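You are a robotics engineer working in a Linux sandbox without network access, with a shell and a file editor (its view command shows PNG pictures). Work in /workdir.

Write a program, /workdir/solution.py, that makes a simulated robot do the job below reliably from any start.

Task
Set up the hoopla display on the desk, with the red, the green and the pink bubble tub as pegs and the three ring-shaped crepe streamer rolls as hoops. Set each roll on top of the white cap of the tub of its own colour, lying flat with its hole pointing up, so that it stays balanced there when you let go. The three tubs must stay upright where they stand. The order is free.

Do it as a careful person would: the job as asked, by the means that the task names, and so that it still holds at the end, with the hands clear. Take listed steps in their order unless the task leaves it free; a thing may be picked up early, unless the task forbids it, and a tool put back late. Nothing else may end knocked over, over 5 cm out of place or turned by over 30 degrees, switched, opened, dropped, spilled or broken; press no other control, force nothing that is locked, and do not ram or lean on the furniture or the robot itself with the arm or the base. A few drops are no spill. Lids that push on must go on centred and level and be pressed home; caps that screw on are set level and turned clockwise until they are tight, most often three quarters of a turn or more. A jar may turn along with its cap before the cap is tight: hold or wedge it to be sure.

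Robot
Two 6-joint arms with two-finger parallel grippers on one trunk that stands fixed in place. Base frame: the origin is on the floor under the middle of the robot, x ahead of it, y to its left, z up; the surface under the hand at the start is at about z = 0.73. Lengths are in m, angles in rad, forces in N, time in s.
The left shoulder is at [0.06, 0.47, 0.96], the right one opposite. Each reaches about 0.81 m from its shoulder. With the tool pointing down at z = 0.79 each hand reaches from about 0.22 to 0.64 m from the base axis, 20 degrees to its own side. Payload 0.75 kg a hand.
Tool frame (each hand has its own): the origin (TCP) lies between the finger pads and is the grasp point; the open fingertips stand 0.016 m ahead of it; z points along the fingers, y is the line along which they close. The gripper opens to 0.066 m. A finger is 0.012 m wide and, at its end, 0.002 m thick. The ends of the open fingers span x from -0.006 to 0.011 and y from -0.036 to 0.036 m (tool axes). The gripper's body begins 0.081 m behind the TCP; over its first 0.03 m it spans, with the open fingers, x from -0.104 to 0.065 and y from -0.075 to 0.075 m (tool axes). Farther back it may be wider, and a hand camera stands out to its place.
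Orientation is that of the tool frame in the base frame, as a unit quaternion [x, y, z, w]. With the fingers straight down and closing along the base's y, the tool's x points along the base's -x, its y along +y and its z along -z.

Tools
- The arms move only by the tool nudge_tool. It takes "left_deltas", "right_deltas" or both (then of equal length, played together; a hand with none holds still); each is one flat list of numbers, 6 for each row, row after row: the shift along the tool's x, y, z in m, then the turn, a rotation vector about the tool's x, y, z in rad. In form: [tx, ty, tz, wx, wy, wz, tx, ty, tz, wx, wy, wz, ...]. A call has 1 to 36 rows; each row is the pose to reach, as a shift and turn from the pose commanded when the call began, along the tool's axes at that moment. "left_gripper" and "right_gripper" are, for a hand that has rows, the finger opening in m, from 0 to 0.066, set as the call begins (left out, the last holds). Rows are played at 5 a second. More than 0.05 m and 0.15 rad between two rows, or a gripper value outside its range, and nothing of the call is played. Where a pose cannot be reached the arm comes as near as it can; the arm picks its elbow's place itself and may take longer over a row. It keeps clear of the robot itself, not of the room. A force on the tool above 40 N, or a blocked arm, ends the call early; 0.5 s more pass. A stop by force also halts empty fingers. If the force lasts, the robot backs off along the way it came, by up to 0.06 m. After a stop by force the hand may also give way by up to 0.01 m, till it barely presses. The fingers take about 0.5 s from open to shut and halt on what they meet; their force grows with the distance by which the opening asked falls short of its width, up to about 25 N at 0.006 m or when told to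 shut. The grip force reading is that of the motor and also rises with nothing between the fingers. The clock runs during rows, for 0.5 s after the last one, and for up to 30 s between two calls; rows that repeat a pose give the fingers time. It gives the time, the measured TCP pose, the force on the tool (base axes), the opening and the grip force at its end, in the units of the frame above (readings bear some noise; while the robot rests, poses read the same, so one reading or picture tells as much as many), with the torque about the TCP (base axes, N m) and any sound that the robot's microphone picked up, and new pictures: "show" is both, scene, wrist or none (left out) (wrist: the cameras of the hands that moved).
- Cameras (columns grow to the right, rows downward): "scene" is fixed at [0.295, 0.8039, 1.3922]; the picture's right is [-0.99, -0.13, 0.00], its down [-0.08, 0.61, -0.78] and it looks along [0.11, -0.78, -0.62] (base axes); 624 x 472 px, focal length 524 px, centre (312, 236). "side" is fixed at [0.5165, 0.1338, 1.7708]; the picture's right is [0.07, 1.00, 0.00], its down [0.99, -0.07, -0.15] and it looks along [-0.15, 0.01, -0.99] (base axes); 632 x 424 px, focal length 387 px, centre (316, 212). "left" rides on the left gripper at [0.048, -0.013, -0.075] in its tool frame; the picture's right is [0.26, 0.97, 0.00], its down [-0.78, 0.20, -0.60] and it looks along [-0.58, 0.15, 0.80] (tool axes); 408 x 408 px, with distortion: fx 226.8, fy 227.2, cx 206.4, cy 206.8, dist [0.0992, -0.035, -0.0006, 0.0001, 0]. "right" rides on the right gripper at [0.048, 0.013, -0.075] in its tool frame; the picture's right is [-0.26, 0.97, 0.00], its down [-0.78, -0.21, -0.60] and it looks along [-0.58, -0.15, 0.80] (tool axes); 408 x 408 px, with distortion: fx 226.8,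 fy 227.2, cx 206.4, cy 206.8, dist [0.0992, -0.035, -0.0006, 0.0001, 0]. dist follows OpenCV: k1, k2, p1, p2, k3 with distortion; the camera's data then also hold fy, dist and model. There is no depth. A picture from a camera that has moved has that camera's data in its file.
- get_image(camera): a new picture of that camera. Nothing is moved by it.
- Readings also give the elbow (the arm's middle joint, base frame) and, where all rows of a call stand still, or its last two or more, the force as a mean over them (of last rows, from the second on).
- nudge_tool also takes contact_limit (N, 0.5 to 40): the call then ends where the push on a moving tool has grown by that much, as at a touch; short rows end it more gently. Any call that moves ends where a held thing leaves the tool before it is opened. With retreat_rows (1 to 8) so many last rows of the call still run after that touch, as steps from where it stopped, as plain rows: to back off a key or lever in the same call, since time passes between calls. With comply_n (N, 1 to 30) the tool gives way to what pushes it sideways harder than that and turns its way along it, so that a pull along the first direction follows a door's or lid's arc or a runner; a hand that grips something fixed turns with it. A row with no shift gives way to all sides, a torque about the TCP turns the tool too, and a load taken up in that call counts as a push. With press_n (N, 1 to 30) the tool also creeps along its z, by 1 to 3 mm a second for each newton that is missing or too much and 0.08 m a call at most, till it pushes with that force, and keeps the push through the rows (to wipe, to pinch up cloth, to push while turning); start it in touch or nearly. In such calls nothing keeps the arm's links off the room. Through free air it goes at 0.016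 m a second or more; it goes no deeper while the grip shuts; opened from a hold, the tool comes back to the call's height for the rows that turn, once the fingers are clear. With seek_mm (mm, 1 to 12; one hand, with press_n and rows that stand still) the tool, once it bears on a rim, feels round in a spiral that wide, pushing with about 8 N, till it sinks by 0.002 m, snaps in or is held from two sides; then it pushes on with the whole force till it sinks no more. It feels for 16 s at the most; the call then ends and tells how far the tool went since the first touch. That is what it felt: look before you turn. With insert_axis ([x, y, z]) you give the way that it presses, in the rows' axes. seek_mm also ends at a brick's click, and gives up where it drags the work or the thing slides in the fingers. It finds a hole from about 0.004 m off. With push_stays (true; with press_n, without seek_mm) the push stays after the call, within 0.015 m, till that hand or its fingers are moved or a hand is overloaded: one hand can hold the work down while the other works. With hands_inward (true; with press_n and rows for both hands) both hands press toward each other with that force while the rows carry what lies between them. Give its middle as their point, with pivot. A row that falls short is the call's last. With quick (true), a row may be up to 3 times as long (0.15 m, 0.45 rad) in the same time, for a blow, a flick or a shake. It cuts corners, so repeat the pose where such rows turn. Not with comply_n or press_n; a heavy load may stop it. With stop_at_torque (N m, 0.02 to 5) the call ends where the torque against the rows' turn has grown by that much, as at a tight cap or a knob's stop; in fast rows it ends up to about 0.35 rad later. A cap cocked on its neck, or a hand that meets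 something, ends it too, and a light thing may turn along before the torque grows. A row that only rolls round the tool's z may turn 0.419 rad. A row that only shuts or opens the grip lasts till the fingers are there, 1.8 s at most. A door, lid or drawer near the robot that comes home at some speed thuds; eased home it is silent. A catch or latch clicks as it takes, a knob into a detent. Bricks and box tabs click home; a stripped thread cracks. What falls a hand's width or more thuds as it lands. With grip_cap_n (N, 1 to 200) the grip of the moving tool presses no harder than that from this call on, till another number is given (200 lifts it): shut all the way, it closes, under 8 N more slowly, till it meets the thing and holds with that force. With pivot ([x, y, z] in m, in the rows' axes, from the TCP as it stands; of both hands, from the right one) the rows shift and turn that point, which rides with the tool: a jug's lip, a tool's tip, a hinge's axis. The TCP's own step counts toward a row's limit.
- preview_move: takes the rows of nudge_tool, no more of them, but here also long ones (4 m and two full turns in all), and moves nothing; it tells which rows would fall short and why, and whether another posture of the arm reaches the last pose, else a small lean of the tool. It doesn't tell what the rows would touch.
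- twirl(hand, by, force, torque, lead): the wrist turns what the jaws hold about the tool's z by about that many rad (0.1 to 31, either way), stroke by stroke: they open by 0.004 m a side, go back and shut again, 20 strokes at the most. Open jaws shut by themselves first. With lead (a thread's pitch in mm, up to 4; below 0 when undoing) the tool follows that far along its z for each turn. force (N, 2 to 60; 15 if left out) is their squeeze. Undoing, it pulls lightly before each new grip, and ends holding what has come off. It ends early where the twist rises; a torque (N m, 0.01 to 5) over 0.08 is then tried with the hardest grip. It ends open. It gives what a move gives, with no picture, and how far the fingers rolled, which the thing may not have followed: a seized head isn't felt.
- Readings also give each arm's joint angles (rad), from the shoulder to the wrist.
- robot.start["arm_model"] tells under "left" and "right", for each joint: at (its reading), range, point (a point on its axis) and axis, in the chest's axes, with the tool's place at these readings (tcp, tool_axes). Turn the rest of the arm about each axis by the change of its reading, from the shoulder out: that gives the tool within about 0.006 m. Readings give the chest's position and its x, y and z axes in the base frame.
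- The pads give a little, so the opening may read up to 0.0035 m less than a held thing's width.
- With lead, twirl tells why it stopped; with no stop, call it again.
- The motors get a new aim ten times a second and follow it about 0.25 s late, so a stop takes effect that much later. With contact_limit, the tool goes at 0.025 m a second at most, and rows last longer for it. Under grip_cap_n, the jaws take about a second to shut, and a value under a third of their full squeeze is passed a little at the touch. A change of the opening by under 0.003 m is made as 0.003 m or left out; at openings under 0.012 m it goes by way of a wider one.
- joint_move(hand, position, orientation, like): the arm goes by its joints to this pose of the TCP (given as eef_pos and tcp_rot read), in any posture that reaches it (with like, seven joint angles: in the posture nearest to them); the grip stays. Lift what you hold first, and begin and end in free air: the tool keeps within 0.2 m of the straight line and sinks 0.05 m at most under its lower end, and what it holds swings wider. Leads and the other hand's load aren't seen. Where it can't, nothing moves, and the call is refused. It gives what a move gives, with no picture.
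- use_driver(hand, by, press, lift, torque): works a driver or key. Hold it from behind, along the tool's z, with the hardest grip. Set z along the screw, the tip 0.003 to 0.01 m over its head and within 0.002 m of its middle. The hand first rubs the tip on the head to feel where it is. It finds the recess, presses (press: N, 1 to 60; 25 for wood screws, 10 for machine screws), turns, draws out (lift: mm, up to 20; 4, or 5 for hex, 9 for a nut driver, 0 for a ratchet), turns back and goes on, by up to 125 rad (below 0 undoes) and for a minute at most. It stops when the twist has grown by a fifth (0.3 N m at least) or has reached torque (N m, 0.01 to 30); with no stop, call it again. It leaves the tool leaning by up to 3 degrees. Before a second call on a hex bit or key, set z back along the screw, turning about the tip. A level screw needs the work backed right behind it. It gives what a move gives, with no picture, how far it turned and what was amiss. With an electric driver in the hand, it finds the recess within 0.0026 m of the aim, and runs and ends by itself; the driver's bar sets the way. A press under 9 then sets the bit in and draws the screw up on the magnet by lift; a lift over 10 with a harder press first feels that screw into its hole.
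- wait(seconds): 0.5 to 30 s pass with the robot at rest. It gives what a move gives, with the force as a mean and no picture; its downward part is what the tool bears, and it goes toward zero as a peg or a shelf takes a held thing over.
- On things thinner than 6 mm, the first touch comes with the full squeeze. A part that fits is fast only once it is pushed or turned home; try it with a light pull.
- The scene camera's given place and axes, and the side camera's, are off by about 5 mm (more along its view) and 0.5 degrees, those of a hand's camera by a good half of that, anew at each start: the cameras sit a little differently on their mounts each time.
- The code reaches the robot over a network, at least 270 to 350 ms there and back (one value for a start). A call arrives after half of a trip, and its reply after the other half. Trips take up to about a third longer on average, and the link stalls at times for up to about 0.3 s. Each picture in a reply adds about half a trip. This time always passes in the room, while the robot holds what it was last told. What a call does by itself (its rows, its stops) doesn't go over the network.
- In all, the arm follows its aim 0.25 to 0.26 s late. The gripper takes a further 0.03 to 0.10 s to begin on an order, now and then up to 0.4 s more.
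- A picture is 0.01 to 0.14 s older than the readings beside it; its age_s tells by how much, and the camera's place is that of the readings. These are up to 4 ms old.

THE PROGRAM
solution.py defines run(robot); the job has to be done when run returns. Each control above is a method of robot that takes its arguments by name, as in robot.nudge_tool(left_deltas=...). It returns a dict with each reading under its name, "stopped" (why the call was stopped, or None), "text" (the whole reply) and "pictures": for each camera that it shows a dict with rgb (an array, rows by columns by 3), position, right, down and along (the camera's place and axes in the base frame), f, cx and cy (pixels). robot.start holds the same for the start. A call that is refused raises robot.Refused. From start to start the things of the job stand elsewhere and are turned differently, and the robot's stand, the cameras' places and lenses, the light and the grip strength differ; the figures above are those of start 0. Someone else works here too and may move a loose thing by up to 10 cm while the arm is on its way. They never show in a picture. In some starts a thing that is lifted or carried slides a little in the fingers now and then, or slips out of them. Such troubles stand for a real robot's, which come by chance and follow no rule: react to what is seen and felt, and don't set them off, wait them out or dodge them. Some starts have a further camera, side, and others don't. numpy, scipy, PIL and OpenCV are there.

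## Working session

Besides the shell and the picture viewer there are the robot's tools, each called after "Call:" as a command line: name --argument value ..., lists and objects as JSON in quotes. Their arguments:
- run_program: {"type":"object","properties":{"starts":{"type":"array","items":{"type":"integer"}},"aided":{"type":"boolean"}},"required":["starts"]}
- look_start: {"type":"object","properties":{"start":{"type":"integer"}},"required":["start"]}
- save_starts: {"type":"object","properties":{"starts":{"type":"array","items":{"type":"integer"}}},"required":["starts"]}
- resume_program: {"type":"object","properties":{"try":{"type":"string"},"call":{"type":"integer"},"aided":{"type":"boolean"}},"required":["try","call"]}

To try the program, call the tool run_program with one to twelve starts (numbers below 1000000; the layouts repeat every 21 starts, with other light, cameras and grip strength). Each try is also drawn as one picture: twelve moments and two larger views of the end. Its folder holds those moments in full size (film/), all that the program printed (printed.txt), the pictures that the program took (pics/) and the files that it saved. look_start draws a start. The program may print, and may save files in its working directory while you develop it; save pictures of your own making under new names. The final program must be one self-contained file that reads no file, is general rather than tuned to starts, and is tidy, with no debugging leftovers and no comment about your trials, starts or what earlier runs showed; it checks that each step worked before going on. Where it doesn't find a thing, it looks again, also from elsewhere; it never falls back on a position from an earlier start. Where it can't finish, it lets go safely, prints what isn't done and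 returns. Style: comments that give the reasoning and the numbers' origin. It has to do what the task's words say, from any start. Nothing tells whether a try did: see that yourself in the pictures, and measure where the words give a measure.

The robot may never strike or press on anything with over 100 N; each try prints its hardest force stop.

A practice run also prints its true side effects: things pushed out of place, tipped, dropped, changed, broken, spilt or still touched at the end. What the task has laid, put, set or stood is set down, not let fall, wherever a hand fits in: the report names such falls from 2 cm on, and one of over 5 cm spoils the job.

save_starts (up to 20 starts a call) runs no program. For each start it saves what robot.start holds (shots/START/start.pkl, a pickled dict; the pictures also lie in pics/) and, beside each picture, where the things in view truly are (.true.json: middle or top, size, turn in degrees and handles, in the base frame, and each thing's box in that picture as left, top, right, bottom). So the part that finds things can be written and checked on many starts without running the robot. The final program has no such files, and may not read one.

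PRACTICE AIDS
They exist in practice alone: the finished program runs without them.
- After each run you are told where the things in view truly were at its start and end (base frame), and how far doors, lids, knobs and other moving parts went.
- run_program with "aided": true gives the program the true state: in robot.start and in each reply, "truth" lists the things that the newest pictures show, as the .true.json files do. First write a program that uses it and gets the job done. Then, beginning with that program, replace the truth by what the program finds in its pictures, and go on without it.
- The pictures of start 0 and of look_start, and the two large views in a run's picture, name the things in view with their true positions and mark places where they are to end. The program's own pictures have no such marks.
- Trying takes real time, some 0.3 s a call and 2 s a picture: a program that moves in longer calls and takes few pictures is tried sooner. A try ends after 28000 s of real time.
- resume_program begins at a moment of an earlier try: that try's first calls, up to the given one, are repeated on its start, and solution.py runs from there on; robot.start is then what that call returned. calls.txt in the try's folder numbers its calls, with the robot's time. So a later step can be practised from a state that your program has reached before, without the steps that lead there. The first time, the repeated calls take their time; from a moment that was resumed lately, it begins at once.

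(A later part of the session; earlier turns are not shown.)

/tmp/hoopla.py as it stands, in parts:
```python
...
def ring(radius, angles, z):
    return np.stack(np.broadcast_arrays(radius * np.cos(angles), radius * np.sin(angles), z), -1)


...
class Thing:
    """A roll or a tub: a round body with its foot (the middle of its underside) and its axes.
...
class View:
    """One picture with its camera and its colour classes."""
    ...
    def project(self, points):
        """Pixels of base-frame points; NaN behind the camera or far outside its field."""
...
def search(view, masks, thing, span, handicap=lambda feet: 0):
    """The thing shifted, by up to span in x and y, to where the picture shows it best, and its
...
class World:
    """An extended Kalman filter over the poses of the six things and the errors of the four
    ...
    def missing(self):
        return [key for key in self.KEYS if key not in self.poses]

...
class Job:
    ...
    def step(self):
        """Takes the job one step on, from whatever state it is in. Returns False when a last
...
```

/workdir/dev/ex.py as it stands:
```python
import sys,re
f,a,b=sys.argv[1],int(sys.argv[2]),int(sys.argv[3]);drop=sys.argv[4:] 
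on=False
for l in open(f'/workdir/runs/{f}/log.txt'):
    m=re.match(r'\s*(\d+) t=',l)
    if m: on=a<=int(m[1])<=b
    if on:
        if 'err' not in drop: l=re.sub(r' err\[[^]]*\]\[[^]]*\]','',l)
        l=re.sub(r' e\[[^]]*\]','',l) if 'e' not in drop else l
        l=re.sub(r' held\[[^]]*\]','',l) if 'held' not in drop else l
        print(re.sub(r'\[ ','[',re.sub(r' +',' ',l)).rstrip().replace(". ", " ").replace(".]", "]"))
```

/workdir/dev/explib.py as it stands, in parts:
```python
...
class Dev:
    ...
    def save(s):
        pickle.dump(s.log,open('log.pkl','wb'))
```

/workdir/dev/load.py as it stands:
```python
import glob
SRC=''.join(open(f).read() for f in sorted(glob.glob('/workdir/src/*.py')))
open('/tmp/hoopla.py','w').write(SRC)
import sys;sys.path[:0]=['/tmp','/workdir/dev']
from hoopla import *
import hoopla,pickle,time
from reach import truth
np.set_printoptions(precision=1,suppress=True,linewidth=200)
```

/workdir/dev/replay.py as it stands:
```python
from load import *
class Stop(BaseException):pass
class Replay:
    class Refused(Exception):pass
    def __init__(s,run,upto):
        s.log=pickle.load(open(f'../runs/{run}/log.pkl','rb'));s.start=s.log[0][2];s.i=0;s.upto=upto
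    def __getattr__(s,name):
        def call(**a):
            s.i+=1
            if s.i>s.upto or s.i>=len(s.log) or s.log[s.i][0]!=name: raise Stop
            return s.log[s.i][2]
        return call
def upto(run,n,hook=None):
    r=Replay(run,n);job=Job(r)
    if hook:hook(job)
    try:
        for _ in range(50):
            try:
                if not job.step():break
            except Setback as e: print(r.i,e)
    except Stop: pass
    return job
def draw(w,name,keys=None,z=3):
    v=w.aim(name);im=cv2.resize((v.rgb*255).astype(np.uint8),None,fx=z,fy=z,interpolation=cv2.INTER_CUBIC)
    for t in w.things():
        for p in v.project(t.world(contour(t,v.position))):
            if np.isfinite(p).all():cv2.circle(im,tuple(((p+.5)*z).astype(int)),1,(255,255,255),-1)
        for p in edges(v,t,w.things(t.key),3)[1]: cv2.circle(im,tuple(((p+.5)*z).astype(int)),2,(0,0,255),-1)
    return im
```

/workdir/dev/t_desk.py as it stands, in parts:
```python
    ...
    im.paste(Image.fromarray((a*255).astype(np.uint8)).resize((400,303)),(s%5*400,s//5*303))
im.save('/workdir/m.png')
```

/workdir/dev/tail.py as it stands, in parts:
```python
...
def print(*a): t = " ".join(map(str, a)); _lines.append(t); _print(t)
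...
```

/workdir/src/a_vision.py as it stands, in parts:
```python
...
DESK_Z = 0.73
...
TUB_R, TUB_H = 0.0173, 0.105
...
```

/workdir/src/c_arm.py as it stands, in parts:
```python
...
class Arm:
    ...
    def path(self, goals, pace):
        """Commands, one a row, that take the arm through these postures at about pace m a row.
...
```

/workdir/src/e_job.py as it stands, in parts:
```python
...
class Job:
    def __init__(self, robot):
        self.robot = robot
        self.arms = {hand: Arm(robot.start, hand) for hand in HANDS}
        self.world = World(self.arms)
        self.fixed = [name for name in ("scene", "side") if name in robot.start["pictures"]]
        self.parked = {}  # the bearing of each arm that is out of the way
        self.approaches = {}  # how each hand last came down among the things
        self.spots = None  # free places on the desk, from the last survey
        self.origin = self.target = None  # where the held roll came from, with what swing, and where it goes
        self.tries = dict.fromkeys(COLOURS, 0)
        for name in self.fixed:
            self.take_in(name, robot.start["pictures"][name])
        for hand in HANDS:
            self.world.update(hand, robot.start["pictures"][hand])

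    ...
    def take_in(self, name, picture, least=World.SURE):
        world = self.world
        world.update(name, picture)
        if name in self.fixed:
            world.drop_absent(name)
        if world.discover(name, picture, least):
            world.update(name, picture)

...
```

```bash
cd /workdir/dev; python ex.py 013_start678032 18 30 e | cut -c1-230; echo; python ex.py 013_start210853 24 36 e held| cut -c1-260; echo;  python ex.py 013_start210853 44 56 e | cut -c1-230; echo; python ex.py 013_start922714 10 20 e held | cut -c1-260
```

```text
 18 t= 54.1 r grip n 6 p[574.6 -43.2 866.9] F6 op65.7 pr[577 -40 857] t0 e[1.6 -0.8 0.1] pt[577 -40 782] t0 e[1.8 -0.6 0.6]
 19 t= 57.6 r withdraw n13 p[530.4 -79.8 920.1] trk[-2.4 -0.4 -6.8] F19 op65.7 seen pr100 pt60 pr[577 -40 857] t0 e[1.6 -0.9 0.2] pt[577 -40 782] t0 e[1.7 -0.3 0.5]
PLAN ('green', 'roll') left lean 27 swing 130 to ('green', 'tub') cost 3.3 spots 90
 20 t= 61.6 r withdraw n10 p[498.6 -105 948.3] trk[-0.5 0.7 -0.4] F16 op65.7 gr[330 109 752] t0 e[1.4 0.9 -0.1] gt[540 76 782] t0 e[1.9 -0.1 0.3]
 21 t= 67.1 r park n23 p[340.4 -473.2 1078.6] trk[0.4 -3.4 -1.4] F13 op65.7 gr[330 109 752] t0 e[1.4 0.9 -0.1] gt[540 76 782] t0 e[1.9 -0.1 0.3]
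 22 t= 73.3 l steer n27 p[301.9 44.3 947.9] trk[2.4 -5 7.1] miss[-10.4 -9.8 10.6] F25 op66.0 seen gr100 gt98 gr[330 109 752] t0 e[1.4 1 0 ] gt[540 76 782] t0 e[1.8 -0 0.3]
MOVED ('green', 'roll') [-16.5 -24 0 ]
 23 t= 77.2 l steer n12 p[312.3 67.7 847.9] trk[0.6 0.3 0.2] miss[43.8 -9.8 -0.9] F7 op66.0 seen gr100 gtnan gr[304 69 752] t0 e[13 17.9 -0.8] gt[540 76 782] t0 e[2.1 -0.2 0.2]
Planning anew: what the hand was making for has been moved.
PLAN ('red', 'roll') left lean 33 swing 20 to ('red', 'tub') cost 0.9 spots 90
 24 t= 84.0 l withdraw n17 p[294.5 33.3 943 ] trk[-0.3 0.4 -2.5] F9 op66.0 rr[468 -4 752] t0 e[1.5 0.2 0 ] rt[318 212 782] t0 e[3.2 2.3 0.9]
MOVED ('green', 'roll') [-22.5 -36 0 ]
 25 t= 91.1 l steer n31 p[408.6 45.7 937 ] trk[-0.6 1.5 -1.7] miss[-12.5 -5.4 -1 ] F19 op66.0 seen rr100 rtnan rr[468 -4 752] t0 e[1.7 -1 0 ] rt[318 212 782] t0 e[2.9 0.9 1 ]
 26 t= 94.8 l steer n11 p[430.1 27.9 851.9] trk[1 -0.6 4.5] miss[-0.4 -4.6 3.7] F16 op66.0 seen rr100 rtnan rr[468 -4 752] t0 e[1.6 -1.1 0 ] rt[318 212 782] t0 e[2.8 0.9 1 ]
 27 t= 97.7 l steer n 7 p[444.9 21 807 ] trk[1 -0.2 -1.2] miss[0.5 -2 -1.2] F16 op66.0 seen rr100 rtnan rr[468 -4 752] t0 e[1.6 -1.2 0 ] rt[318 212 782] t0 e[2.8 0.9 1 ]
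 28 t=100.2 l steer n 7 p[452.8 17.4 781.5] trk[-0.8 -0.5 1.3] miss[-1.1 -1.2 1.5] F16 op66.0 seen rr100 rtnan rr[468 -4 752] t0 e[1.6 -1.3 0.1] rt[318 212 782] t0 e[2.8 0.9 1 ]
 29 t=103.2 l steer n 9 p[479.7 1.7 756.6] trk[0.2 0.2 -1.4] miss[0.3 -0.4 -1.2] F21 op66.0 seen rr100 rtnan rr[469 -3 752] t0 e[0.9 -2 0.1] rt[318 212 782] t0 e[2.8 0.9 1 ]
 30 t=105.8 l grip n 6 p[480.5 2.3 756.5] F11 op55.8 rr[471 -2 752] t0 e[-0.5 -2.7 -0.1] rt[318 212 782] t0 e[2.8 0.9 1 ]

 24 t= 80.8 r steer n 8 p[558.7 -35.4 762.8] trk[-0.2 -0.1 -1.5] miss[0.1 -0.8 -1.7] F24 op66.1 seen rr100 rtnan rr[565 -45 752] t0 e[2.5 3.2 0 ] rt[279 -158 782] t0 e[2.2 1.3 0.5]
 25 t= 84.2 r grip n 6 p[560.2 -34.4 763 ] F6 op54.6 rr[568 -46 752] t0 e[1.7 4.6 0.3] rt[279 -158 782] t0 e[2.2 1.3 0.5]
 26 t= 88.9 r withdraw n19 p[558.3 -34.3 946.5] trk[-1.4 1.3 -3.9] F8 op54.6 seen rtnan held[-0.4 -1.2 -1 ] lean32.5 side0.7 rr[563 -43 935] t0 e[5.4 0.6 0.2] rt[279 -158 782] t0 e[2.2 1.3 0.5]
 27 t= 94.3 r steer n21 p[241.2 -196 948 ] trk[-2.8 -1.7 -0.5] miss[-0.1 1.1 -4.3] F12 op54.3 seen rtnan held[0.4 -1.3 0.6] lean31.7 side0.0 rr[246 -204 934] t2 e[6.3 6.3 -1.2] rt[279 -158 782] t0 e[2.1 1.1 0.5]
 28 t= 97.0 r steer n 7 p[260.7 -172.3 914 ] trk[0.7 -1.4 1.9] miss[0.4 -4.1 2.2] F10 op54.3 seen rt87 held[0.3 -1.4 1 ] lean31.5 side-0.1 rr[267 -182 900] t2 e[6.9 6.5 -0.7] rt[279 -158 782] t0 e[1.9 1.1 0.5]
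 29 t= 99.8 r steer n 7 p[263.3 -158.2 887.1] trk[-0.2 1.5 1.3] miss[-1.2 -0.5 1.7] F10 op54.3 seen rtnan held[0.5 -1.4 0.8] lean31.5 side-0.1 rr[271 -169 873] t2 e[6.6 5.9 -0.3] rt[279 -158 782] t0 e[1.7 1.2 0.5]
 30 t=102.4 r touch_do n 7 p[266 -153.4 872.2] trk[0.4 -0.2 -0.3] miss[-1.7 -0.2 0.8] F10 op54.3 rr[274 -164 858] t2 e[6.3 5.7 -0.2] rt[279 -158 782] t0 e[1.7 1.2 0.5]
 31 t=103.6 r touch_do n 2 p[266.3 -152 871.6] F12 op54.3 rr[274 -163 857] t2 e[6.6 6.1 0.2] rt[279 -158 783] t0 e[1.7 1.2 -0.5]
 32 t=104.7 r touch_do n 1 p[266.4 -151.8 871.6] F10 op54.3 seen rtnan held[0.8 -1.5 0.7] lean31.5 side-0.1 rr[274 -163 857] t2 e[6.8 5 0.3] rt[279 -158 783] t0 e[1.7 1.3 -0.5]
 33 t=107.0 r grip n 6 p[265.7 -151.5 870.6] F6 op66.1 rr[275 -163 857] t0 e[5.9 4.8 0 ] rt[279 -158 782] t0 e[1.7 1.3 0.5]
 34 t=110.5 r withdraw n13 p[235.1 -199.7 926.4] trk[-2.1 0.5 -4.2] F12 op66.1 seen rr100 rt82 rr[275 -163 857] t0 e[5 4.1 0 ] rt[279 -158 782] t0 e[3.1 2.5 0.5]
PLAN ('green', 'roll') right lean 21 swing 0 to ('green', 'tub') cost 1.4 spots 96
 35 t=115.8 r steer n17 p[294.7 -420.4 944.2] trk[0.5 2 -0.1] miss[6.4 12.9 -0.8] F11 op66.1 seen gr100 gt99 gr[361 -416 752] t0 e[2.9 1 0 ] gt[564 -276 782] t0 e[3.4 2.4 0.5] gt[491 -265 782] t0 e[76.4 -8.6 0.5]
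 36 t=119.7 r steer n12 p[308.5 -431.6 858.2] trk[1.7 0.5 3.1] miss[1.7 -5.5 3.9] F8 op66.1 seen gr100 gt98 gr[361 -416 752] t0 e[3.2 1 0 ] gt[564 -276 782] t0 e[3.6 2.7 0.4] gt[491 -265 782] t0 e[76.6 -8.3 0.4]

 44 t=143.2 r steer n12 p[518.4 -285.4 952.2] trk[0.4 -2.6 2 ] miss[1.3 5.4 1.2] F16 op56.6 seen gtnan lean21.0 side-0.4 gr[517 -291 939] t2 e[3.7 3.3 -0.9] gt[564 -276 782] t0 e[3.7 2.1 0.3] gt[491 -265 782] t0 e[76.7 -8.9 0.3]
 45 t=146.2 r steer n 8 p[547.6 -280.7 910.4] trk[0.1 -0.5 -0.5] miss[0 -2 0.4] F15 op56.6 seen gtnan lean20.8 side-0.4 gr[546 -288 897] t0 e[4.5 3.4 0.2] gt[564 -276 782] t0 e[3.5 2 0.3] gt[491 -265 782] t0 e[76.5 -9 0.3]
 46 t=149.0 r steer n 7 p[558.2 -271.8 884.3] trk[-0.6 1.3 0.2] miss[0.2 -0.2 0.8] F15 op56.6 seen gtnan lean20.8 side-0.4 gr[558 -280 871] t1 e[4.4 3.3 0.6] gt[564 -276 782] t0 e[3.5 2 0.3] gt[491 -265 782] t0 e[76.5 -9 0.3]
 47 t=151.6 r touch_do n 7 p[562.1 -269.1 870.8] trk[0.8 0.5 0.3] miss[-1.1 0.4 1.3] F14 op56.6 gr[562 -278 858] t1 e[4.2 3.9 0.1] gt[564 -276 782] t0 e[3.5 2 0.3] gt[491 -265 782] t0 e[76.5 -9 0.3]
 48 t=152.8 r touch_do n 2 p[563.6 -268.1 870.1] F4 op56.6 gr[563 -277 857] t0 e[4.8 4 0.5] gt[564 -276 782] t0 e[3.5 2 0.3] gt[491 -265 782] t0 e[76.5 -9 0.3]
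 49 t=153.9 r touch_do n 1 p[563.6 -268.1 869.9] F5 op56.6 seen gtnan lean20.7 side-0.4 gr[563 -277 857] t0 e[4.8 3.3 0.7] gt[564 -276 782] t0 e[3.5 2 0.3] gt[491 -265 782] t0 e[76.5 -9 0.3]
 50 t=156.4 r grip n 6 p[562.7 -268.6 868.8] F14 op66.1 gr[563 -277 857] t0 e[4.9 3.3 -0.2] gt[564 -276 782] t0 e[3.5 2 0.3] gt[491 -265 782] t0 e[76.5 -9 0.3]
 51 t=159.9 r withdraw n13 p[513.1 -295.3 926.1] trk[-1.3 -1 -2.7] F16 op66.1 seen gr100 gt100 gr[563 -277 857] t0 e[4.6 2.6 -0.1] gt[564 -276 782] t0 e[3.7 2.2 0.3] gt[491 -265 782] t0 e[76.7 -8.8 0.3]
PLAN ('pink', 'roll') right lean 39 swing -65 to ('pink', 'tub') cost 18.3 spots 96
 52 t=166.7 r steer n20 p[417.1 -303.9 941.8] trk[-0.6 0.4 -0.5] miss[2.8 2.4 -4.2] F13 op66.1 seen pr100 pt75 pr[478 -349 752] t0 e[4 2.3 -0.1]
Planning anew: the way in is not as free as it seemed.
PLAN ('pink', 'roll') right lean 45 swing 0 to ('pink', 'tub') cost 19.6 spots 96
 53 t=173.8 r steer n22 p[401 -357.5 944.8] trk[-0.6 0.2 -0.7] miss[-4.1 6.7 -1.2] F13 op66.1 seen prnan pt67 pr[478 -349 752] t0 e[4.6 2.3 -0.1]
MOVED ('pink', 'tub') [-6 105 0]
 54 t=177.5 r steer n11 p[422.8 -360.3 859.6] trk[1.1 -1.4 3.8] miss[0.7 -12.5 3.9] F8 op66.1 seen pr100 pt96 pr[478 -349 752] t0 e[4.6 2.5 -0.1] pt[491 -265 782] t0 e[5.3 3.2 0.6]
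 55 t=180.5 r steer n 8 p[433.1 -342.6 816.5] trk[0.5 2.4 0.4] miss[0.8 2 1.5] F11 op66.1 seen pr100 pt90 pr[478 -349 752] t0 e[4.2 2.7 -0.1] pt[491 -265 782] t0 e[4.7 3.1 0.6]
 56 t=183.1 r steer n 7 p[442 -340.8 786.8] trk[-0.3 0.9 -0.2] miss[0 0.7 0.2] F11 op66.1 seen pr100 ptnan pr[478 -349 752] t0 e[4.1 2.7 -0 ] pt[491 -265 782] t0 e[4.5 3 0.5]

 10 t= 33.7 l grip n 6 p[386 201.8 759.5] F14 op56.9 rr[389 199 752] t0 e[-1.5 0.1 0.5] rt[268 226 782] t0 e[-5.6 -0.1 0.3]
 11 t= 38.4 l withdraw n19 p[385.1 202.8 943.3] trk[-1.3 0 -1.5] F10 op56.4 seen rt64 held[-0.6 2.7 0.7] lean20.6 side0.2 rr[389 203 936] t1 e[-5.2 -2.1 0.2] rt[268 226 782] t0 e[-5.5 -0.1 0.4]
 13 t= 49.4 l steer n45 p[236.6 265.1 944.1] trk[0.9 -0.5 0.2] miss[-1.2 5.7 0.2] F13 op55.4 seen rtnan held[0.7 0.5 0.6] lean20.3 side0.1 rr[240 262 935] t5 e[-1.8 9.6 2 ] rt[268 226 782] t0 e[-6.7 -0.5 0.3]
 14 t= 52.4 l steer n 8 p[247.9 236.9 905.5] trk[-1.7 0.8 1.4] miss[1.9 -6 0.3] F12 op55.4 seen rtnan held[0.5 0.9 1 ] lean20.5 side0.5 rr[250 233 897] t3 e[-4 4.5 0.2] rt[268 226 782] t0 e[-6.4 0.3 0.3]
 15 t= 55.1 l steer n 7 p[261.1 229 879.5] trk[2.1 0.1 0.3] miss[2.9 -2.2 1.7] F5 op55.4 seen rt82 held[0.4 0.9 0.7] lean20.7 side0.6 rr[262 224 871] t2 e[-4.2 3.4 1.5] rt[268 226 782] t0 e[-6.5 0.4 0.3]
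 16 t= 57.7 l touch_do n 7 p[263.8 227.8 866.1] trk[1.5 -0.9 1.3] miss[-0.5 -0.8 2.3] F10 op55.4 rr[264 222 857] t1 e[-3.5 4.2 2.1] rt[268 226 783] t0 e[-6.5 0.4 -0.7]
 17 t= 58.9 l touch_do n 2 p[263.8 227.4 866 ] F13 op55.4 rr[264 221 857] t1 e[-3.5 4.8 2 ] rt[268 225 783] t1 e[-6.5 1.4 -0.7]
 18 t= 60.2 l touch_do n 2 p[264.2 227.1 865.8] F18 op55.4 rr[264 221 857] t1 e[-3.1 4.5 1.8] rt[268 225 783] t1 e[-6.5 1.4 -0.7]
 19 t= 61.2 l touch_do n 1 p[264.2 227.4 865.4] F16 op55.4 seen rtnan held[0.6 0.7 0.6] lean20.9 side0.9 rr[264 221 857] t1 e[-3.7 3 -1.6] rt[268 225 783] t0 e[-6.7 1.8 -0.7]
 20 t= 64.6 l grip n 6 p[264.4 227.4 865.4] F3 op66.0 rr[264 222 857] t0 e[-3.8 1.9 -0.2] rt[268 226 782] t0 e[-6.7 0.8 0.3]
```

```bash
cd /workdir/dev; python ex.py 013_start210853 0 14 | cut -c1-200; cat v2.py; cat > /tmp/a.py <<'E'
import sys;sys.path.insert(0,'/workdir/dev')
from replay import *
from PIL import Image
run='013_start210853'
_st=World.stand
def st(w,t,s): print('  stand',t.key,t.foot*1000,s); _st(w,t,s)
World.stand=st
_fg=World.forget
def fg(w,k): print('  forget',k); _fg(w,k)
World.forget=fg
_d=World.discover
def d(w,n,p,l):
    print('discover',n,l,w.missing());return _d(w,n,p,l)
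World.discover=d
class R2(Replay):
    def __init__(s,run,n):
        super().__init__(run,n)
r=Replay(run,14);job=Job(r)
try:
    for _ in range(5): job.step()
except (Stop,Setback) as e: print(repr(e))
L=r.log
for t in L[0][2]['truth']: print(t['name'],t['centre'])
print([(i,n,a.get('camera')) for i,(n,a,_) in enumerate(L[:16])])
ims=[L[i][2]['pictures']['scene']['rgb'] for i in range(16) if 'scene' in L[i][2]['pictures']][:4]
print(len(ims))
Image.fromarray(np.vstack([np.hstack(ims[:2]),np.hstack(ims[2:4])])).save('/workdir/m.png')
E
OMP_NUM_THREADS=1 python /tmp/a.py
```

```text
 1 t= 3.0 l park n10 p[339.8 469.5 1076.8] trk[-0.2 -0.5 -3.2] F13 op66.1
 2 t= 5.3 r park n 7 p[340.3 -470.4 1080 ] trk[0.3 -0.4 0 ] F8 op66.1
 4 t= 11.5 l park n23 p[161.5 206.8 1079.3] trk[2.1 -0.8 -0.7] F10 op66.1
 5 t= 16.9 r park n23 p[161.5 -208 1077.1] trk[1 0.3 -2.9] F11 op66.1
 7 t= 22.1 l survey n18 p[403.2 367.1 1022.7] trk[-1.7 3.1 2.7] F12 op66.1
 9 t= 25.5 l survey n10 p[335.9 238.6 1018.7] trk[0.1 0.8 -1.3] F10 op66.1
 11 t= 28.6 l survey n 8 p[253.1 165.7 1014.8] trk[0.4 -1.9 -5.2] F15 op66.1
 13 t= 34.0 l park n20 p[337.7 470.6 1083.4] trk[-2.3 0.6 3.4] F9 op66.1
PLAN ('green', 'roll') right lean 27 swing -130 to ('green', 'tub') cost 2.7 spots 96
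from replay import *
from PIL import Image
out=[];run=sys.argv[1];calls=list(map(int,sys.argv[2:]))
_u=World.update
def hook(job):
    def u(w,name,pic):
        _u(w,name,pic)
        if name in HANDS and job.robot.i in calls: out.append(draw(w,name)[:420,380:840]);print(job.robot.i,w.poses[name][0]*1000)
    World.update=u
upto(run,max(calls),hook)
Image.fromarray(np.concatenate(out,1)).save('../m.png')
discover scene 0.55 [('red', 'roll'), ('red', 'tub'), ('green', 'roll'), ('green', 'tub'), ('pink', 'roll'), ('pink', 'tub')]
  stand ('red', 'roll') [569. -48. 730.] 0.03
  stand ('green', 'roll') [ 338.  -334.5  730. ] 0.03
  stand ('pink', 'roll') [ 483.5 -351.   730. ] 0.03
  stand ('red', 'tub') [ 284.  -157.5  730. ] 0.03
discover scene 0.55 [('green', 'tub'), ('pink', 'tub')]
discover scene 0.55 [('green', 'tub'), ('pink', 'tub')]
discover left 0.55 [('green', 'tub'), ('pink', 'tub')]
discover left 0.55 [('green', 'tub'), ('pink', 'tub')]
discover left 0.55 [('green', 'tub'), ('pink', 'tub')]
  stand ('green', 'tub') [ 594.5 -373.5  730. ] 0.03
  stand ('pink', 'tub') [ 515.  -361.5  730. ] 0.03
Stop()
crepe streamer roll [0.565, -0.045, 0.752]
bubble tub [0.279, -0.158, 0.782]
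crepe streamer roll [0.333, -0.334, 0.752]
bubble tub [0.564, -0.276, 0.782]
crepe streamer roll [0.478, -0.349, 0.752]
bubble tub [0.491, -0.265, 0.782]
[(0, 'start', None), (1, 'nudge_tool', None), (2, 'nudge_tool', None), (3, 'get_image', 'scene'), (4, 'nudge_tool', None), (5, 'nudge_tool', None), (6, 'get_image', 'scene'), (7, 'nudge_tool', None), (8, 'get_image', 'left'), (9, 'nudge_tool', None), (10, 'get_image', 'left'), (11, 'nudge_tool', None), (12, 'get_image', 'left'), (13, 'nudge_tool', None), (14, 'nudge_tool', None), (15, 'nudge_tool', None)]
4
```

View /workdir/m.png

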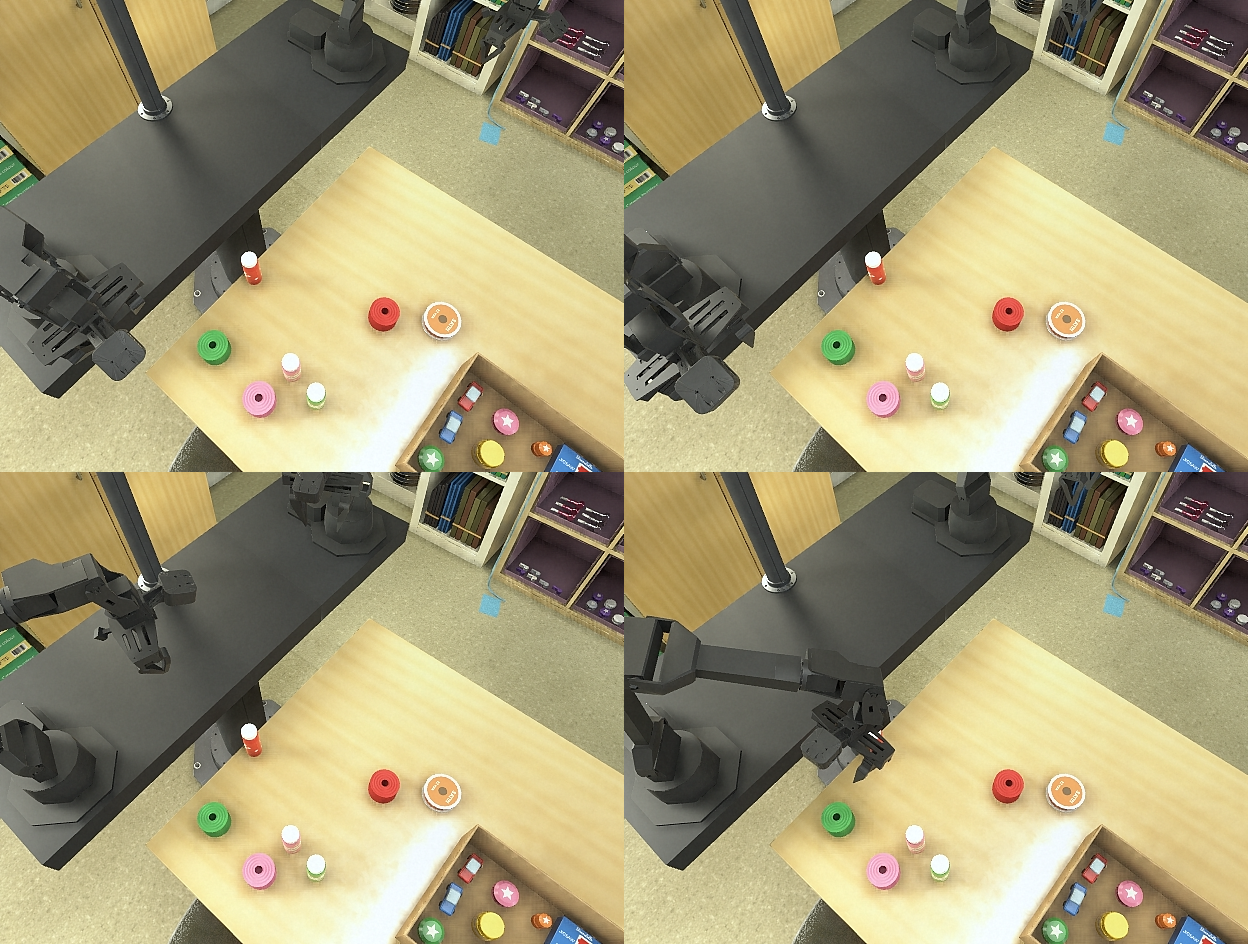

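```bash
cd /workdir/dev; cat t_scores.py t_detect.py; ls ../shots | wc -l; cat > /tmp/a.py <<'E'
import sys;sys.path.insert(0,'/workdir/dev')
from replay import *
from PIL import Image
L=pickle.load(open('/workdir/runs/013_start210853/log.pkl','rb'))
p=L[3][2]['pictures']['scene'];v=View(p);print(p['position'])
out=[]
for c,xy in (('green',(.564,-.276)),('pink',(.491,-.265)),('red',(.279,-.158))):
    t,s=search(v,v.masks,Thing((c,'tub'),[*xy,DESK_Z]),(.03,.03));print(c,t.foot*1000,s)
    u=v.project(t.middle).astype(int);sl=np.s_[u[1]-24:u[1]+24,u[0]-24:u[0]+24];z=8
    im=cv2.resize(p['rgb'][sl],None,fx=z,fy=z,interpolation=cv2.INTER_NEAREST)
    m=cv2.resize(np.uint8(np.dstack([v.masks[c],v.masks['white'],v.masks['hidden']])[sl]*255),None,fx=z,fy=z,interpolation=cv2.INTER_NEAREST)
    eye=(v.position-t.foot)[None];angles=np.arctan2(eye[:,1:2],eye[:,0:1])+[-.75,-.25,.25,.75]
    for zz in (0.007, 0.014, 0.021, 0.067, 0.075, 0.083):
        for q in v.project(t.foot+ring(TUB_R,angles,zz)[0]):
            for I in (im,m):cv2.circle(I,tuple(((q-u+24+.5)*z).astype(int)),2,(0,0,255),-1)
    out.append(np.vstack([im,m]))
Image.fromarray(np.hstack(out)).save('/workdir/m.png')
E
OMP_NUM_THREADS=1 python /tmp/a.py
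```

```text
from load import *
T={};F={}
for s in range(21):
    d,o=truth(s)
    arms={h:Arm(d,h) for h in HANDS};W=World(arms)
    W.discover('scene',d['pictures']['scene'],.3)
    for cam in('scene','side','left','right'):
        W.update(cam,d['pictures'][cam]);v=W.aim(cam)
        for t in W.things():
            if cam=='side' and t.kind=='tub':continue
            c='wrist' if cam in HANDS else cam
            if W.seen.get(t.key,0)>60: T.setdefault((c,)+t.key,[]).append(search(v,t,(.012,.012),W.things(but=t.key))[1])
            F.setdefault((c,)+t.key,[]).append(search(v,Thing(t.key,[.5,0,.73]),(.3,.6),W.things())[1])
np.set_printoptions(precision=2)
for k in sorted(T): print(k,'true',np.sort(T[k])[:6],round(np.median(T[k]),2),'false',np.sort(F[k])[::-1][:4])
import sys,time;sys.path[:0]=['/workdir/dev','/workdir/src']
from reach import truth
from a_vision import *
np.set_printoptions(precision=1,suppress=True)
for s in range(21):
    d,o=truth(s);t0=time.time()
    for cam in('scene','side'):
        v=View(d['pictures'][cam]);line=f'{s:2d} {cam:5s}'
        for k in('roll','tub'):
            for c in COLOURS:
                f,sc=search(v,Thing(k,c,[0,0,0]),[.5,0,DESK_Z],(.3,.6))
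                e=(f[:2]-o[k,c])*1000
                line+=f' | {sc:5.2f} {e[0]:4.0f} {e[1]:4.0f}'
        print(line)
print(time.time()-t0)
21
[ 0.7 -0.4  1.7]
green [ 574.5 -276.   730. ] -0.2268880307674408
pink [ 494. -265.  730.] 0.165283203125
red [ 283.5 -158.   730. ] 0.9612630009651184
```

View /workdir/m.png

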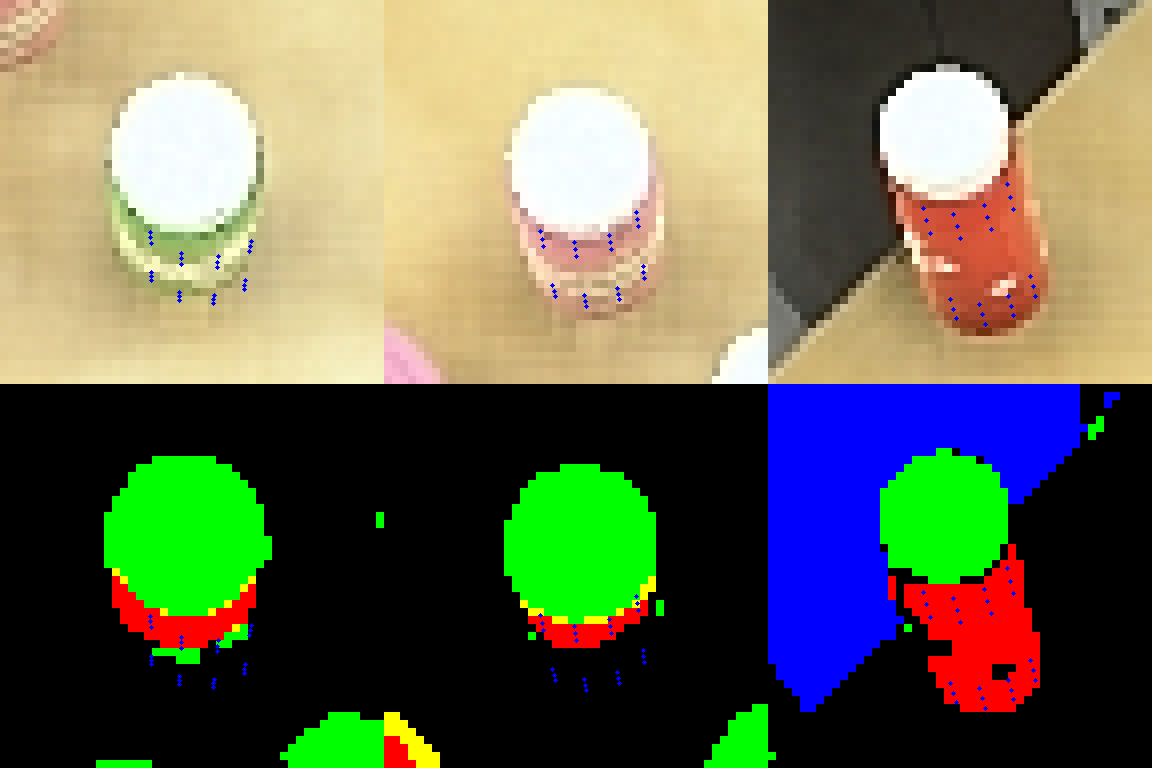

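```bash
cd /workdir/dev; cat reach.py | head -30; cat > /tmp/a.py <<'E'
import pickle,glob,numpy as np
np.set_printoptions(precision=2,suppress=True)
o=[]
for f in glob.glob('/workdir/runs/0*/log.pkl'):
    L=pickle.load(open(f,'rb'))
    if len(L[0])!=3 or 'arm_model' not in L[0][2]:continue
    s=int(f.split('start')[1].split('/')[0]);p=L[0][2]['pictures']
    o.append((s%21,s,np.array(p['scene']['position']),round(p['scene']['f']),'side' in p))
for x in sorted(o,key=lambda x:x[:2])[:30]:print(*x)
import random
random.seed(11)
print([21*random.randrange(500,45000)+l for l in list(range(21))*5][:100])
E
python /tmp/a.py
```

```text
import pickle,json,glob,numpy as np
from PIL import Image
import cv2
def truth(s):
    d=pickle.load(open(f'/workdir/shots/{s}/start.pkl','rb'))
    out={}
    p=d['pictures']['scene']; rgb=p['rgb']
    for t in json.load(open(f'/workdir/shots/{s}/pics/000_scene.true.json'))['things']:
        if t['name'] not in('bubble tub','crepe streamer roll'): continue
        l,tp,r,b=t['box']
        hsv=cv2.cvtColor(rgb[tp:b,l:r],cv2.COLOR_RGB2HSV).reshape(-1,3).astype(int)
        g=((hsv[:,0]>40)&(hsv[:,0]<80)&(hsv[:,1]>80)).sum()
        rd=(((hsv[:,0]<6)|(hsv[:,0]>174))&(hsv[:,1]>170)).sum()
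        pk=((hsv[:,0]>160)&(hsv[:,1]>60)&(hsv[:,1]<=170)).sum()
        c=['green','red','pink'][int(np.argmax([g,rd,pk]))]
        k=('tub' if 'tub' in t['name'] else 'roll',c)
        assert k not in out,(s,k)
        out[k]=np.array(t['centre'][:2])
    return d,out
if __name__=='__main__':
  for s in range(21):
    d,o=truth(s)
    line=f'{s:2d} '
    for c in('red','green','pink'):
        ds=[np.linalg.norm(o[k,c]-np.array([.06,y])) for y in(.47,-.47) for k in('roll','tub')]
        line+=f' {c}: L {ds[0]:.2f} {ds[1]:.2f} R {ds[2]:.2f} {ds[3]:.2f} |'
    P=list(o.values())
    m=min(np.linalg.norm(a-b) for i,a in enumerate(P) for b in P[:i])
    print(line,'min gap',round(m,3))
  d,o=truth(0)
0 0 [0.29 0.8  1.39] 524 True
0 3003 [ 0.95 -0.09  1.55] 539 True
0 6006 [ 0.81 -0.46  1.42] 483 True
0 308763 [1.04 0.34 1.44] 582 True
0 800205 [ 1.06 -0.18  1.4 ] 577 False
0 867762 [0.77 0.67 1.45] 600 True
1 1 [0.73 0.93 1.53] 648 True
1 22 [ 0.69 -0.51  1.4 ] 574 True
1 503917 [0.74 0.44 1.49] 590 True
2 2 [0.83 0.59 1.83] 648 True
2 2 [0.83 0.59 1.83] 648 True
2 907853 [0.79 0.38 1.52] 506 True
3 3 [-0.49 -0.53  1.66] 648 True
3 121383 [0.68 0.45 1.42] 592 False
3 739959 [-0.22 -0.52  1.38] 580 True
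4 4 [0.47 0.51 1.55] 571 True
4 4 [0.47 0.51 1.55] 571 True
4 50404 [0.87 0.41 1.41] 648 True
5 5 [ 0.87 -0.41  1.35] 567 True
5 651320 [ 0.69 -0.48  1.46] 516 True
5 678032 [0.62 0.56 1.42] 579 False
6 6 [0.56 0.79 1.73] 648 True
6 353247 [0.59 1.   1.47] 626 True
6 370551 [1.22 0.17 1.62] 446 False
7 7 [0.39 0.56 1.51] 590 True
7 7 [0.39 0.56 1.51] 590 True
7 2002 [1.13 0.47 1.69] 648 True
7 5005 [0.76 0.4  1.53] 578 True
7 903658 [0.75 0.55 1.41] 574 True
8 8 [0.88 0.17 1.53] 490 True
[633087, 780886, 651338, 632334, 709405, 818879, 271851, 264628, 715016, 665268, 877369, 855467, 266733, 140041, 625121, 428058, 205648, 135299, 751881, 883678, 68144, 829962, 555703, 633929, 910458, 857665, 905168, 227247, 868084, 31151, 737676, 97429, 92453, 59568, 272278, 343469, 835731, 51907, 649001, 459561, 616789, 823829, 279300, 724942, 332054, 891705, 415321, 698318, 16827, 922201, 127457, 639900, 911683, 393320, 570330, 769180, 125006, 360060, 444418, 326588, 716370, 408301, 51449, 107142, 785527, 159035, 561543, 158848, 410849, 542436, 102466, 33734, 11244, 304342, 299135, 82521, 657334, 527240, 557460, 588247, 111023, 789807, 876790, 283688, 939330, 381781, 474140, 130434, 438799, 468221, 31338, 574840, 172880, 195729, 349597, 149573, 25569, 92938, 650384, 680499]
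```

Call:
save_starts --starts '[633087,780886,651338,632334,709405,818879,271851,264628,715016,665268,877369,855467,266733,140041,625121,428058,205648,135299,751881,883678]'

```text
shots/633087: start.pkl, pics/000_scene.true.json, pics/000_right.true.json, pics/000_left.true.json, pics/000_side.true.json
shots/780886: start.pkl, pics/000_scene.true.json, pics/000_right.true.json, pics/000_left.true.json, pics/000_side.true.json
shots/651338: start.pkl, pics/000_scene.true.json, pics/000_right.true.json, pics/000_left.true.json, pics/000_side.true.json
shots/632334: start.pkl, pics/000_scene.true.json, pics/000_right.true.json, pics/000_left.true.json, pics/000_side.true.json
shots/709405: start.pkl, pics/000_scene.true.json, pics/000_right.true.json, pics/000_left.true.json, pics/000_side.true.json
shots/818879: start.pkl, pics/000_scene.true.json, pics/000_right.true.json, pics/000_left.true.json, pics/000_side.true.json
shots/271851: start.pkl, pics/000_scene.true.json, pics/000_right.true.json, pics/000_left.true.json, pics/000_side.true.json
shots/264628: start.pkl, pics/000_scene.true.json, pics/000_right.true.json, pics/000_left.true.json, pics/000_side.true.json
shots/715016: start.pkl, pics/000_scene.true.json, pics/000_right.true.json, pics/000_left.true.json, pics/000_side.true.json
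shots/665268: start.pkl, pics/000_scene.true.json, pics/000_right.true.json, pics/000_left.true.json, pics/000_side.true.json
shots/877369: start.pkl, pics/000_scene.true.json, pics/000_right.true.json, pics/000_left.true.json, pics/000_side.true.json
shots/855467: start.pkl, pics/000_scene.true.json, pics/000_right.true.json, pics/000_left.true.json, pics/000_side.true.json
shots/266733: start.pkl, pics/000_scene.true.json, pics/000_right.true.json, pics/000_left.true.json, pics/000_side.true.json
shots/140041: start.pkl, pics/000_scene.true.json, pics/000_right.true.json, pics/000_left.true.json, pics/000_side.true.json
shots/625121: start.pkl, pics/000_scene.true.json, pics/000_right.true.json, pics/000_left.true.json, pics/000_side.true.json
shots/428058: start.pkl, pics/000_scene.true.json, pics/000_right.true.json, pics/000_left.true.json, pics/000_side.true.json
shots/205648: start.pkl, pics/000_scene.true.json, pics/000_right.true.json, pics/000_left.true.json, pics/000_side.true.json
shots/135299: start.pkl, pics/000_scene.true.json, pics/000_right.true.json, pics/000_left.true.json, pics/000_side.true.json
shots/751881: start.pkl, pics/000_scene.true.json, pics/000_right.true.json, pics/000_left.true.json, pics/000_side.true.json
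shots/883678: start.pkl, pics/000_scene.true.json, pics/000_right.true.json, pics/000_left.true.json, pics/000_side.true.json
```

Call:
save_starts --starts '[68144,829962,555703,633929,910458,857665,905168,227247,868084,31151,737676,97429,92453,59568,272278,343469,835731,51907,649001,459561]'

```text
shots/68144: start.pkl, pics/000_scene.true.json, pics/000_right.true.json, pics/000_left.true.json, pics/000_side.true.json
shots/829962: start.pkl, pics/000_scene.true.json, pics/000_right.true.json, pics/000_left.true.json, pics/000_side.true.json
shots/555703: start.pkl, pics/000_scene.true.json, pics/000_right.true.json, pics/000_left.true.json, pics/000_side.true.json
shots/633929: start.pkl, pics/000_scene.true.json, pics/000_right.true.json, pics/000_left.true.json, pics/000_side.true.json
shots/910458: start.pkl, pics/000_scene.true.json, pics/000_right.true.json, pics/000_left.true.json, pics/000_side.true.json
shots/857665: start.pkl, pics/000_scene.true.json, pics/000_right.true.json, pics/000_left.true.json, pics/000_side.true.json
shots/905168: start.pkl, pics/000_scene.true.json, pics/000_right.true.json, pics/000_left.true.json, pics/000_side.true.json
shots/227247: start.pkl, pics/000_scene.true.json, pics/000_right.true.json, pics/000_left.true.json, pics/000_side.true.json
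shots/868084: start.pkl, pics/000_scene.true.json, pics/000_right.true.json, pics/000_left.true.json, pics/000_side.true.json
shots/31151: start.pkl, pics/000_scene.true.json, pics/000_right.true.json, pics/000_left.true.json, pics/000_side.true.json
shots/737676: start.pkl, pics/000_scene.true.json, pics/000_right.true.json, pics/000_left.true.json, pics/000_side.true.json
shots/97429: start.pkl, pics/000_scene.true.json, pics/000_right.true.json, pics/000_left.true.json, pics/000_side.true.json
shots/92453: start.pkl, pics/000_scene.true.json, pics/000_right.true.json, pics/000_left.true.json, pics/000_side.true.json
shots/59568: start.pkl, pics/000_scene.true.json, pics/000_right.true.json, pics/000_left.true.json, pics/000_side.true.json
shots/272278: start.pkl, pics/000_scene.true.json, pics/000_right.true.json, pics/000_left.true.json, pics/000_side.true.json
shots/343469: start.pkl, pics/000_scene.true.json, pics/000_right.true.json, pics/000_left.true.json, pics/000_side.true.json
shots/835731: start.pkl, pics/000_scene.true.json, pics/000_right.true.json, pics/000_left.true.json, pics/000_side.true.json
shots/51907: start.pkl, pics/000_scene.true.json, pics/000_right.true.json, pics/000_left.true.json, pics/000_side.true.json
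shots/649001: start.pkl, pics/000_scene.true.json, pics/000_right.true.json, pics/000_left.true.json, pics/000_side.true.json
shots/459561: start.pkl, pics/000_scene.true.json, pics/000_right.true.json, pics/000_left.true.json, pics/000_side.true.json
```

Call:
save_starts --starts '[616789,823829,279300,724942,332054,891705,415321,698318,16827,922201,127457,639900,911683,393320,570330,769180,125006,360060,444418,326588]'

```text
shots/616789: start.pkl, pics/000_scene.true.json, pics/000_right.true.json, pics/000_left.true.json, pics/000_side.true.json
shots/823829: start.pkl, pics/000_scene.true.json, pics/000_right.true.json, pics/000_left.true.json, pics/000_side.true.json
shots/279300: start.pkl, pics/000_scene.true.json, pics/000_right.true.json, pics/000_left.true.json, pics/000_side.true.json
shots/724942: start.pkl, pics/000_scene.true.json, pics/000_right.true.json, pics/000_left.true.json, pics/000_side.true.json
shots/332054: start.pkl, pics/000_scene.true.json, pics/000_right.true.json, pics/000_left.true.json, pics/000_side.true.json
shots/891705: start.pkl, pics/000_scene.true.json, pics/000_right.true.json, pics/000_left.true.json, pics/000_side.true.json
shots/415321: start.pkl, pics/000_scene.true.json, pics/000_right.true.json, pics/000_left.true.json, pics/000_side.true.json
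shots/698318: start.pkl, pics/000_scene.true.json, pics/000_right.true.json, pics/000_left.true.json, pics/000_side.true.json
shots/16827: start.pkl, pics/000_scene.true.json, pics/000_right.true.json, pics/000_left.true.json, pics/000_side.true.json
shots/922201: start.pkl, pics/000_scene.true.json, pics/000_right.true.json, pics/000_left.true.json, pics/000_side.true.json
shots/127457: start.pkl, pics/000_scene.true.json, pics/000_right.true.json, pics/000_left.true.json, pics/000_side.true.json
shots/639900: start.pkl, pics/000_scene.true.json, pics/000_right.true.json, pics/000_left.true.json, pics/000_side.true.json
shots/911683: start.pkl, pics/000_scene.true.json, pics/000_right.true.json, pics/000_left.true.json, pics/000_side.true.json
shots/393320: start.pkl, pics/000_scene.true.json, pics/000_right.true.json, pics/000_left.true.json, pics/000_side.true.json
shots/570330: start.pkl, pics/000_scene.true.json, pics/000_right.true.json, pics/000_left.true.json, pics/000_side.true.json
shots/769180: start.pkl, pics/000_scene.true.json, pics/000_right.true.json, pics/000_left.true.json, pics/000_side.true.json
shots/125006: start.pkl, pics/000_scene.true.json, pics/000_right.true.json, pics/000_left.true.json, pics/000_side.true.json
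shots/360060: start.pkl, pics/000_scene.true.json, pics/000_right.true.json, pics/000_left.true.json, pics/000_side.true.json
shots/444418: start.pkl, pics/000_scene.true.json, pics/000_right.true.json, pics/000_left.true.json, pics/000_side.true.json
shots/326588: start.pkl, pics/000_scene.true.json, pics/000_right.true.json, pics/000_left.true.json, pics/000_side.true.json
```

Call:
save_starts --starts '[716370,408301,51449,107142,785527,159035,561543,158848,410849,542436,102466,33734,11244,304342,299135,82521,657334,527240,557460,588247]'

```text
shots/716370: start.pkl, pics/000_scene.true.json, pics/000_right.true.json, pics/000_left.true.json, pics/000_side.true.json
shots/408301: start.pkl, pics/000_scene.true.json, pics/000_right.true.json, pics/000_left.true.json, pics/000_side.true.json
shots/51449: start.pkl, pics/000_scene.true.json, pics/000_right.true.json, pics/000_left.true.json, pics/000_side.true.json
shots/107142: start.pkl, pics/000_scene.true.json, pics/000_right.true.json, pics/000_left.true.json, pics/000_side.true.json
shots/785527: start.pkl, pics/000_scene.true.json, pics/000_right.true.json, pics/000_left.true.json, pics/000_side.true.json
shots/159035: start.pkl, pics/000_scene.true.json, pics/000_right.true.json, pics/000_left.true.json, pics/000_side.true.json
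shots/561543: start.pkl, pics/000_scene.true.json, pics/000_right.true.json, pics/000_left.true.json, pics/000_side.true.json
shots/158848: start.pkl, pics/000_scene.true.json, pics/000_right.true.json, pics/000_left.true.json, pics/000_side.true.json
shots/410849: start.pkl, pics/000_scene.true.json, pics/000_right.true.json, pics/000_left.true.json, pics/000_side.true.json
shots/542436: start.pkl, pics/000_scene.true.json, pics/000_right.true.json, pics/000_left.true.json, pics/000_side.true.json
shots/102466: start.pkl, pics/000_scene.true.json, pics/000_right.true.json, pics/000_left.true.json, pics/000_side.true.json
shots/33734: start.pkl, pics/000_scene.true.json, pics/000_right.true.json, pics/000_left.true.json, pics/000_side.true.json
shots/11244: start.pkl, pics/000_scene.true.json, pics/000_right.true.json, pics/000_left.true.json, pics/000_side.true.json
shots/304342: start.pkl, pics/000_scene.true.json, pics/000_right.true.json, pics/000_left.true.json, pics/000_side.true.json
shots/299135: start.pkl, pics/000_scene.true.json, pics/000_right.true.json, pics/000_left.true.json, pics/000_side.true.json
shots/82521: start.pkl, pics/000_scene.true.json, pics/000_right.true.json, pics/000_left.true.json, pics/000_side.true.json
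shots/657334: start.pkl, pics/000_scene.true.json, pics/000_right.true.json, pics/000_left.true.json, pics/000_side.true.json
shots/527240: start.pkl, pics/000_scene.true.json, pics/000_right.true.json, pics/000_left.true.json, pics/000_side.true.json
shots/557460: start.pkl, pics/000_scene.true.json, pics/000_right.true.json, pics/000_left.true.json, pics/000_side.true.json
shots/588247: start.pkl, pics/000_scene.true.json, pics/000_right.true.json, pics/000_left.true.json, pics/000_side.true.json
```

Call:
save_starts --starts '[111023,789807,876790,283688,939330,381781,474140,130434,438799,468221,31338,574840,172880,195729,349597,149573,25569,92938,650384,680499]'

```text
shots/111023: start.pkl, pics/000_scene.true.json, pics/000_right.true.json, pics/000_left.true.json, pics/000_side.true.json
shots/789807: start.pkl, pics/000_scene.true.json, pics/000_right.true.json, pics/000_left.true.json, pics/000_side.true.json
shots/876790: start.pkl, pics/000_scene.true.json, pics/000_right.true.json, pics/000_left.true.json, pics/000_side.true.json
shots/283688: start.pkl, pics/000_scene.true.json, pics/000_right.true.json, pics/000_left.true.json, pics/000_side.true.json
shots/939330: start.pkl, pics/000_scene.true.json, pics/000_right.true.json, pics/000_left.true.json, pics/000_side.true.json
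shots/381781: start.pkl, pics/000_scene.true.json, pics/000_right.true.json, pics/000_left.true.json, pics/000_side.true.json
shots/474140: start.pkl, pics/000_scene.true.json, pics/000_right.true.json, pics/000_left.true.json, pics/000_side.true.json
shots/130434: start.pkl, pics/000_scene.true.json, pics/000_right.true.json, pics/000_left.true.json, pics/000_side.true.json
shots/438799: start.pkl, pics/000_scene.true.json, pics/000_right.true.json, pics/000_left.true.json, pics/000_side.true.json
shots/468221: start.pkl, pics/000_scene.true.json, pics/000_right.true.json, pics/000_left.true.json, pics/000_side.true.json
shots/31338: start.pkl, pics/000_scene.true.json, pics/000_right.true.json, pics/000_left.true.json, pics/000_side.true.json
shots/574840: start.pkl, pics/000_scene.true.json, pics/000_right.true.json, pics/000_left.true.json, pics/000_side.true.json
shots/172880: start.pkl, pics/000_scene.true.json, pics/000_right.true.json, pics/000_left.true.json, pics/000_side.true.json
shots/195729: start.pkl, pics/000_scene.true.json, pics/000_right.true.json, pics/000_left.true.json, pics/000_side.true.json
shots/349597: start.pkl, pics/000_scene.true.json, pics/000_right.true.json, pics/000_left.true.json, pics/000_side.true.json
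shots/149573: start.pkl, pics/000_scene.true.json, pics/000_right.true.json, pics/000_left.true.json, pics/000_side.true.json
shots/25569: start.pkl, pics/000_scene.true.json, pics/000_right.true.json, pics/000_left.true.json, pics/000_side.true.json
shots/92938: start.pkl, pics/000_scene.true.json, pics/000_right.true.json, pics/000_left.true.json, pics/000_side.true.json
shots/650384: start.pkl, pics/000_scene.true.json, pics/000_right.true.json, pics/000_left.true.json, pics/000_side.true.json
shots/680499: start.pkl, pics/000_scene.true.json, pics/000_right.true.json, pics/000_left.true.json, pics/000_side.true.json
```

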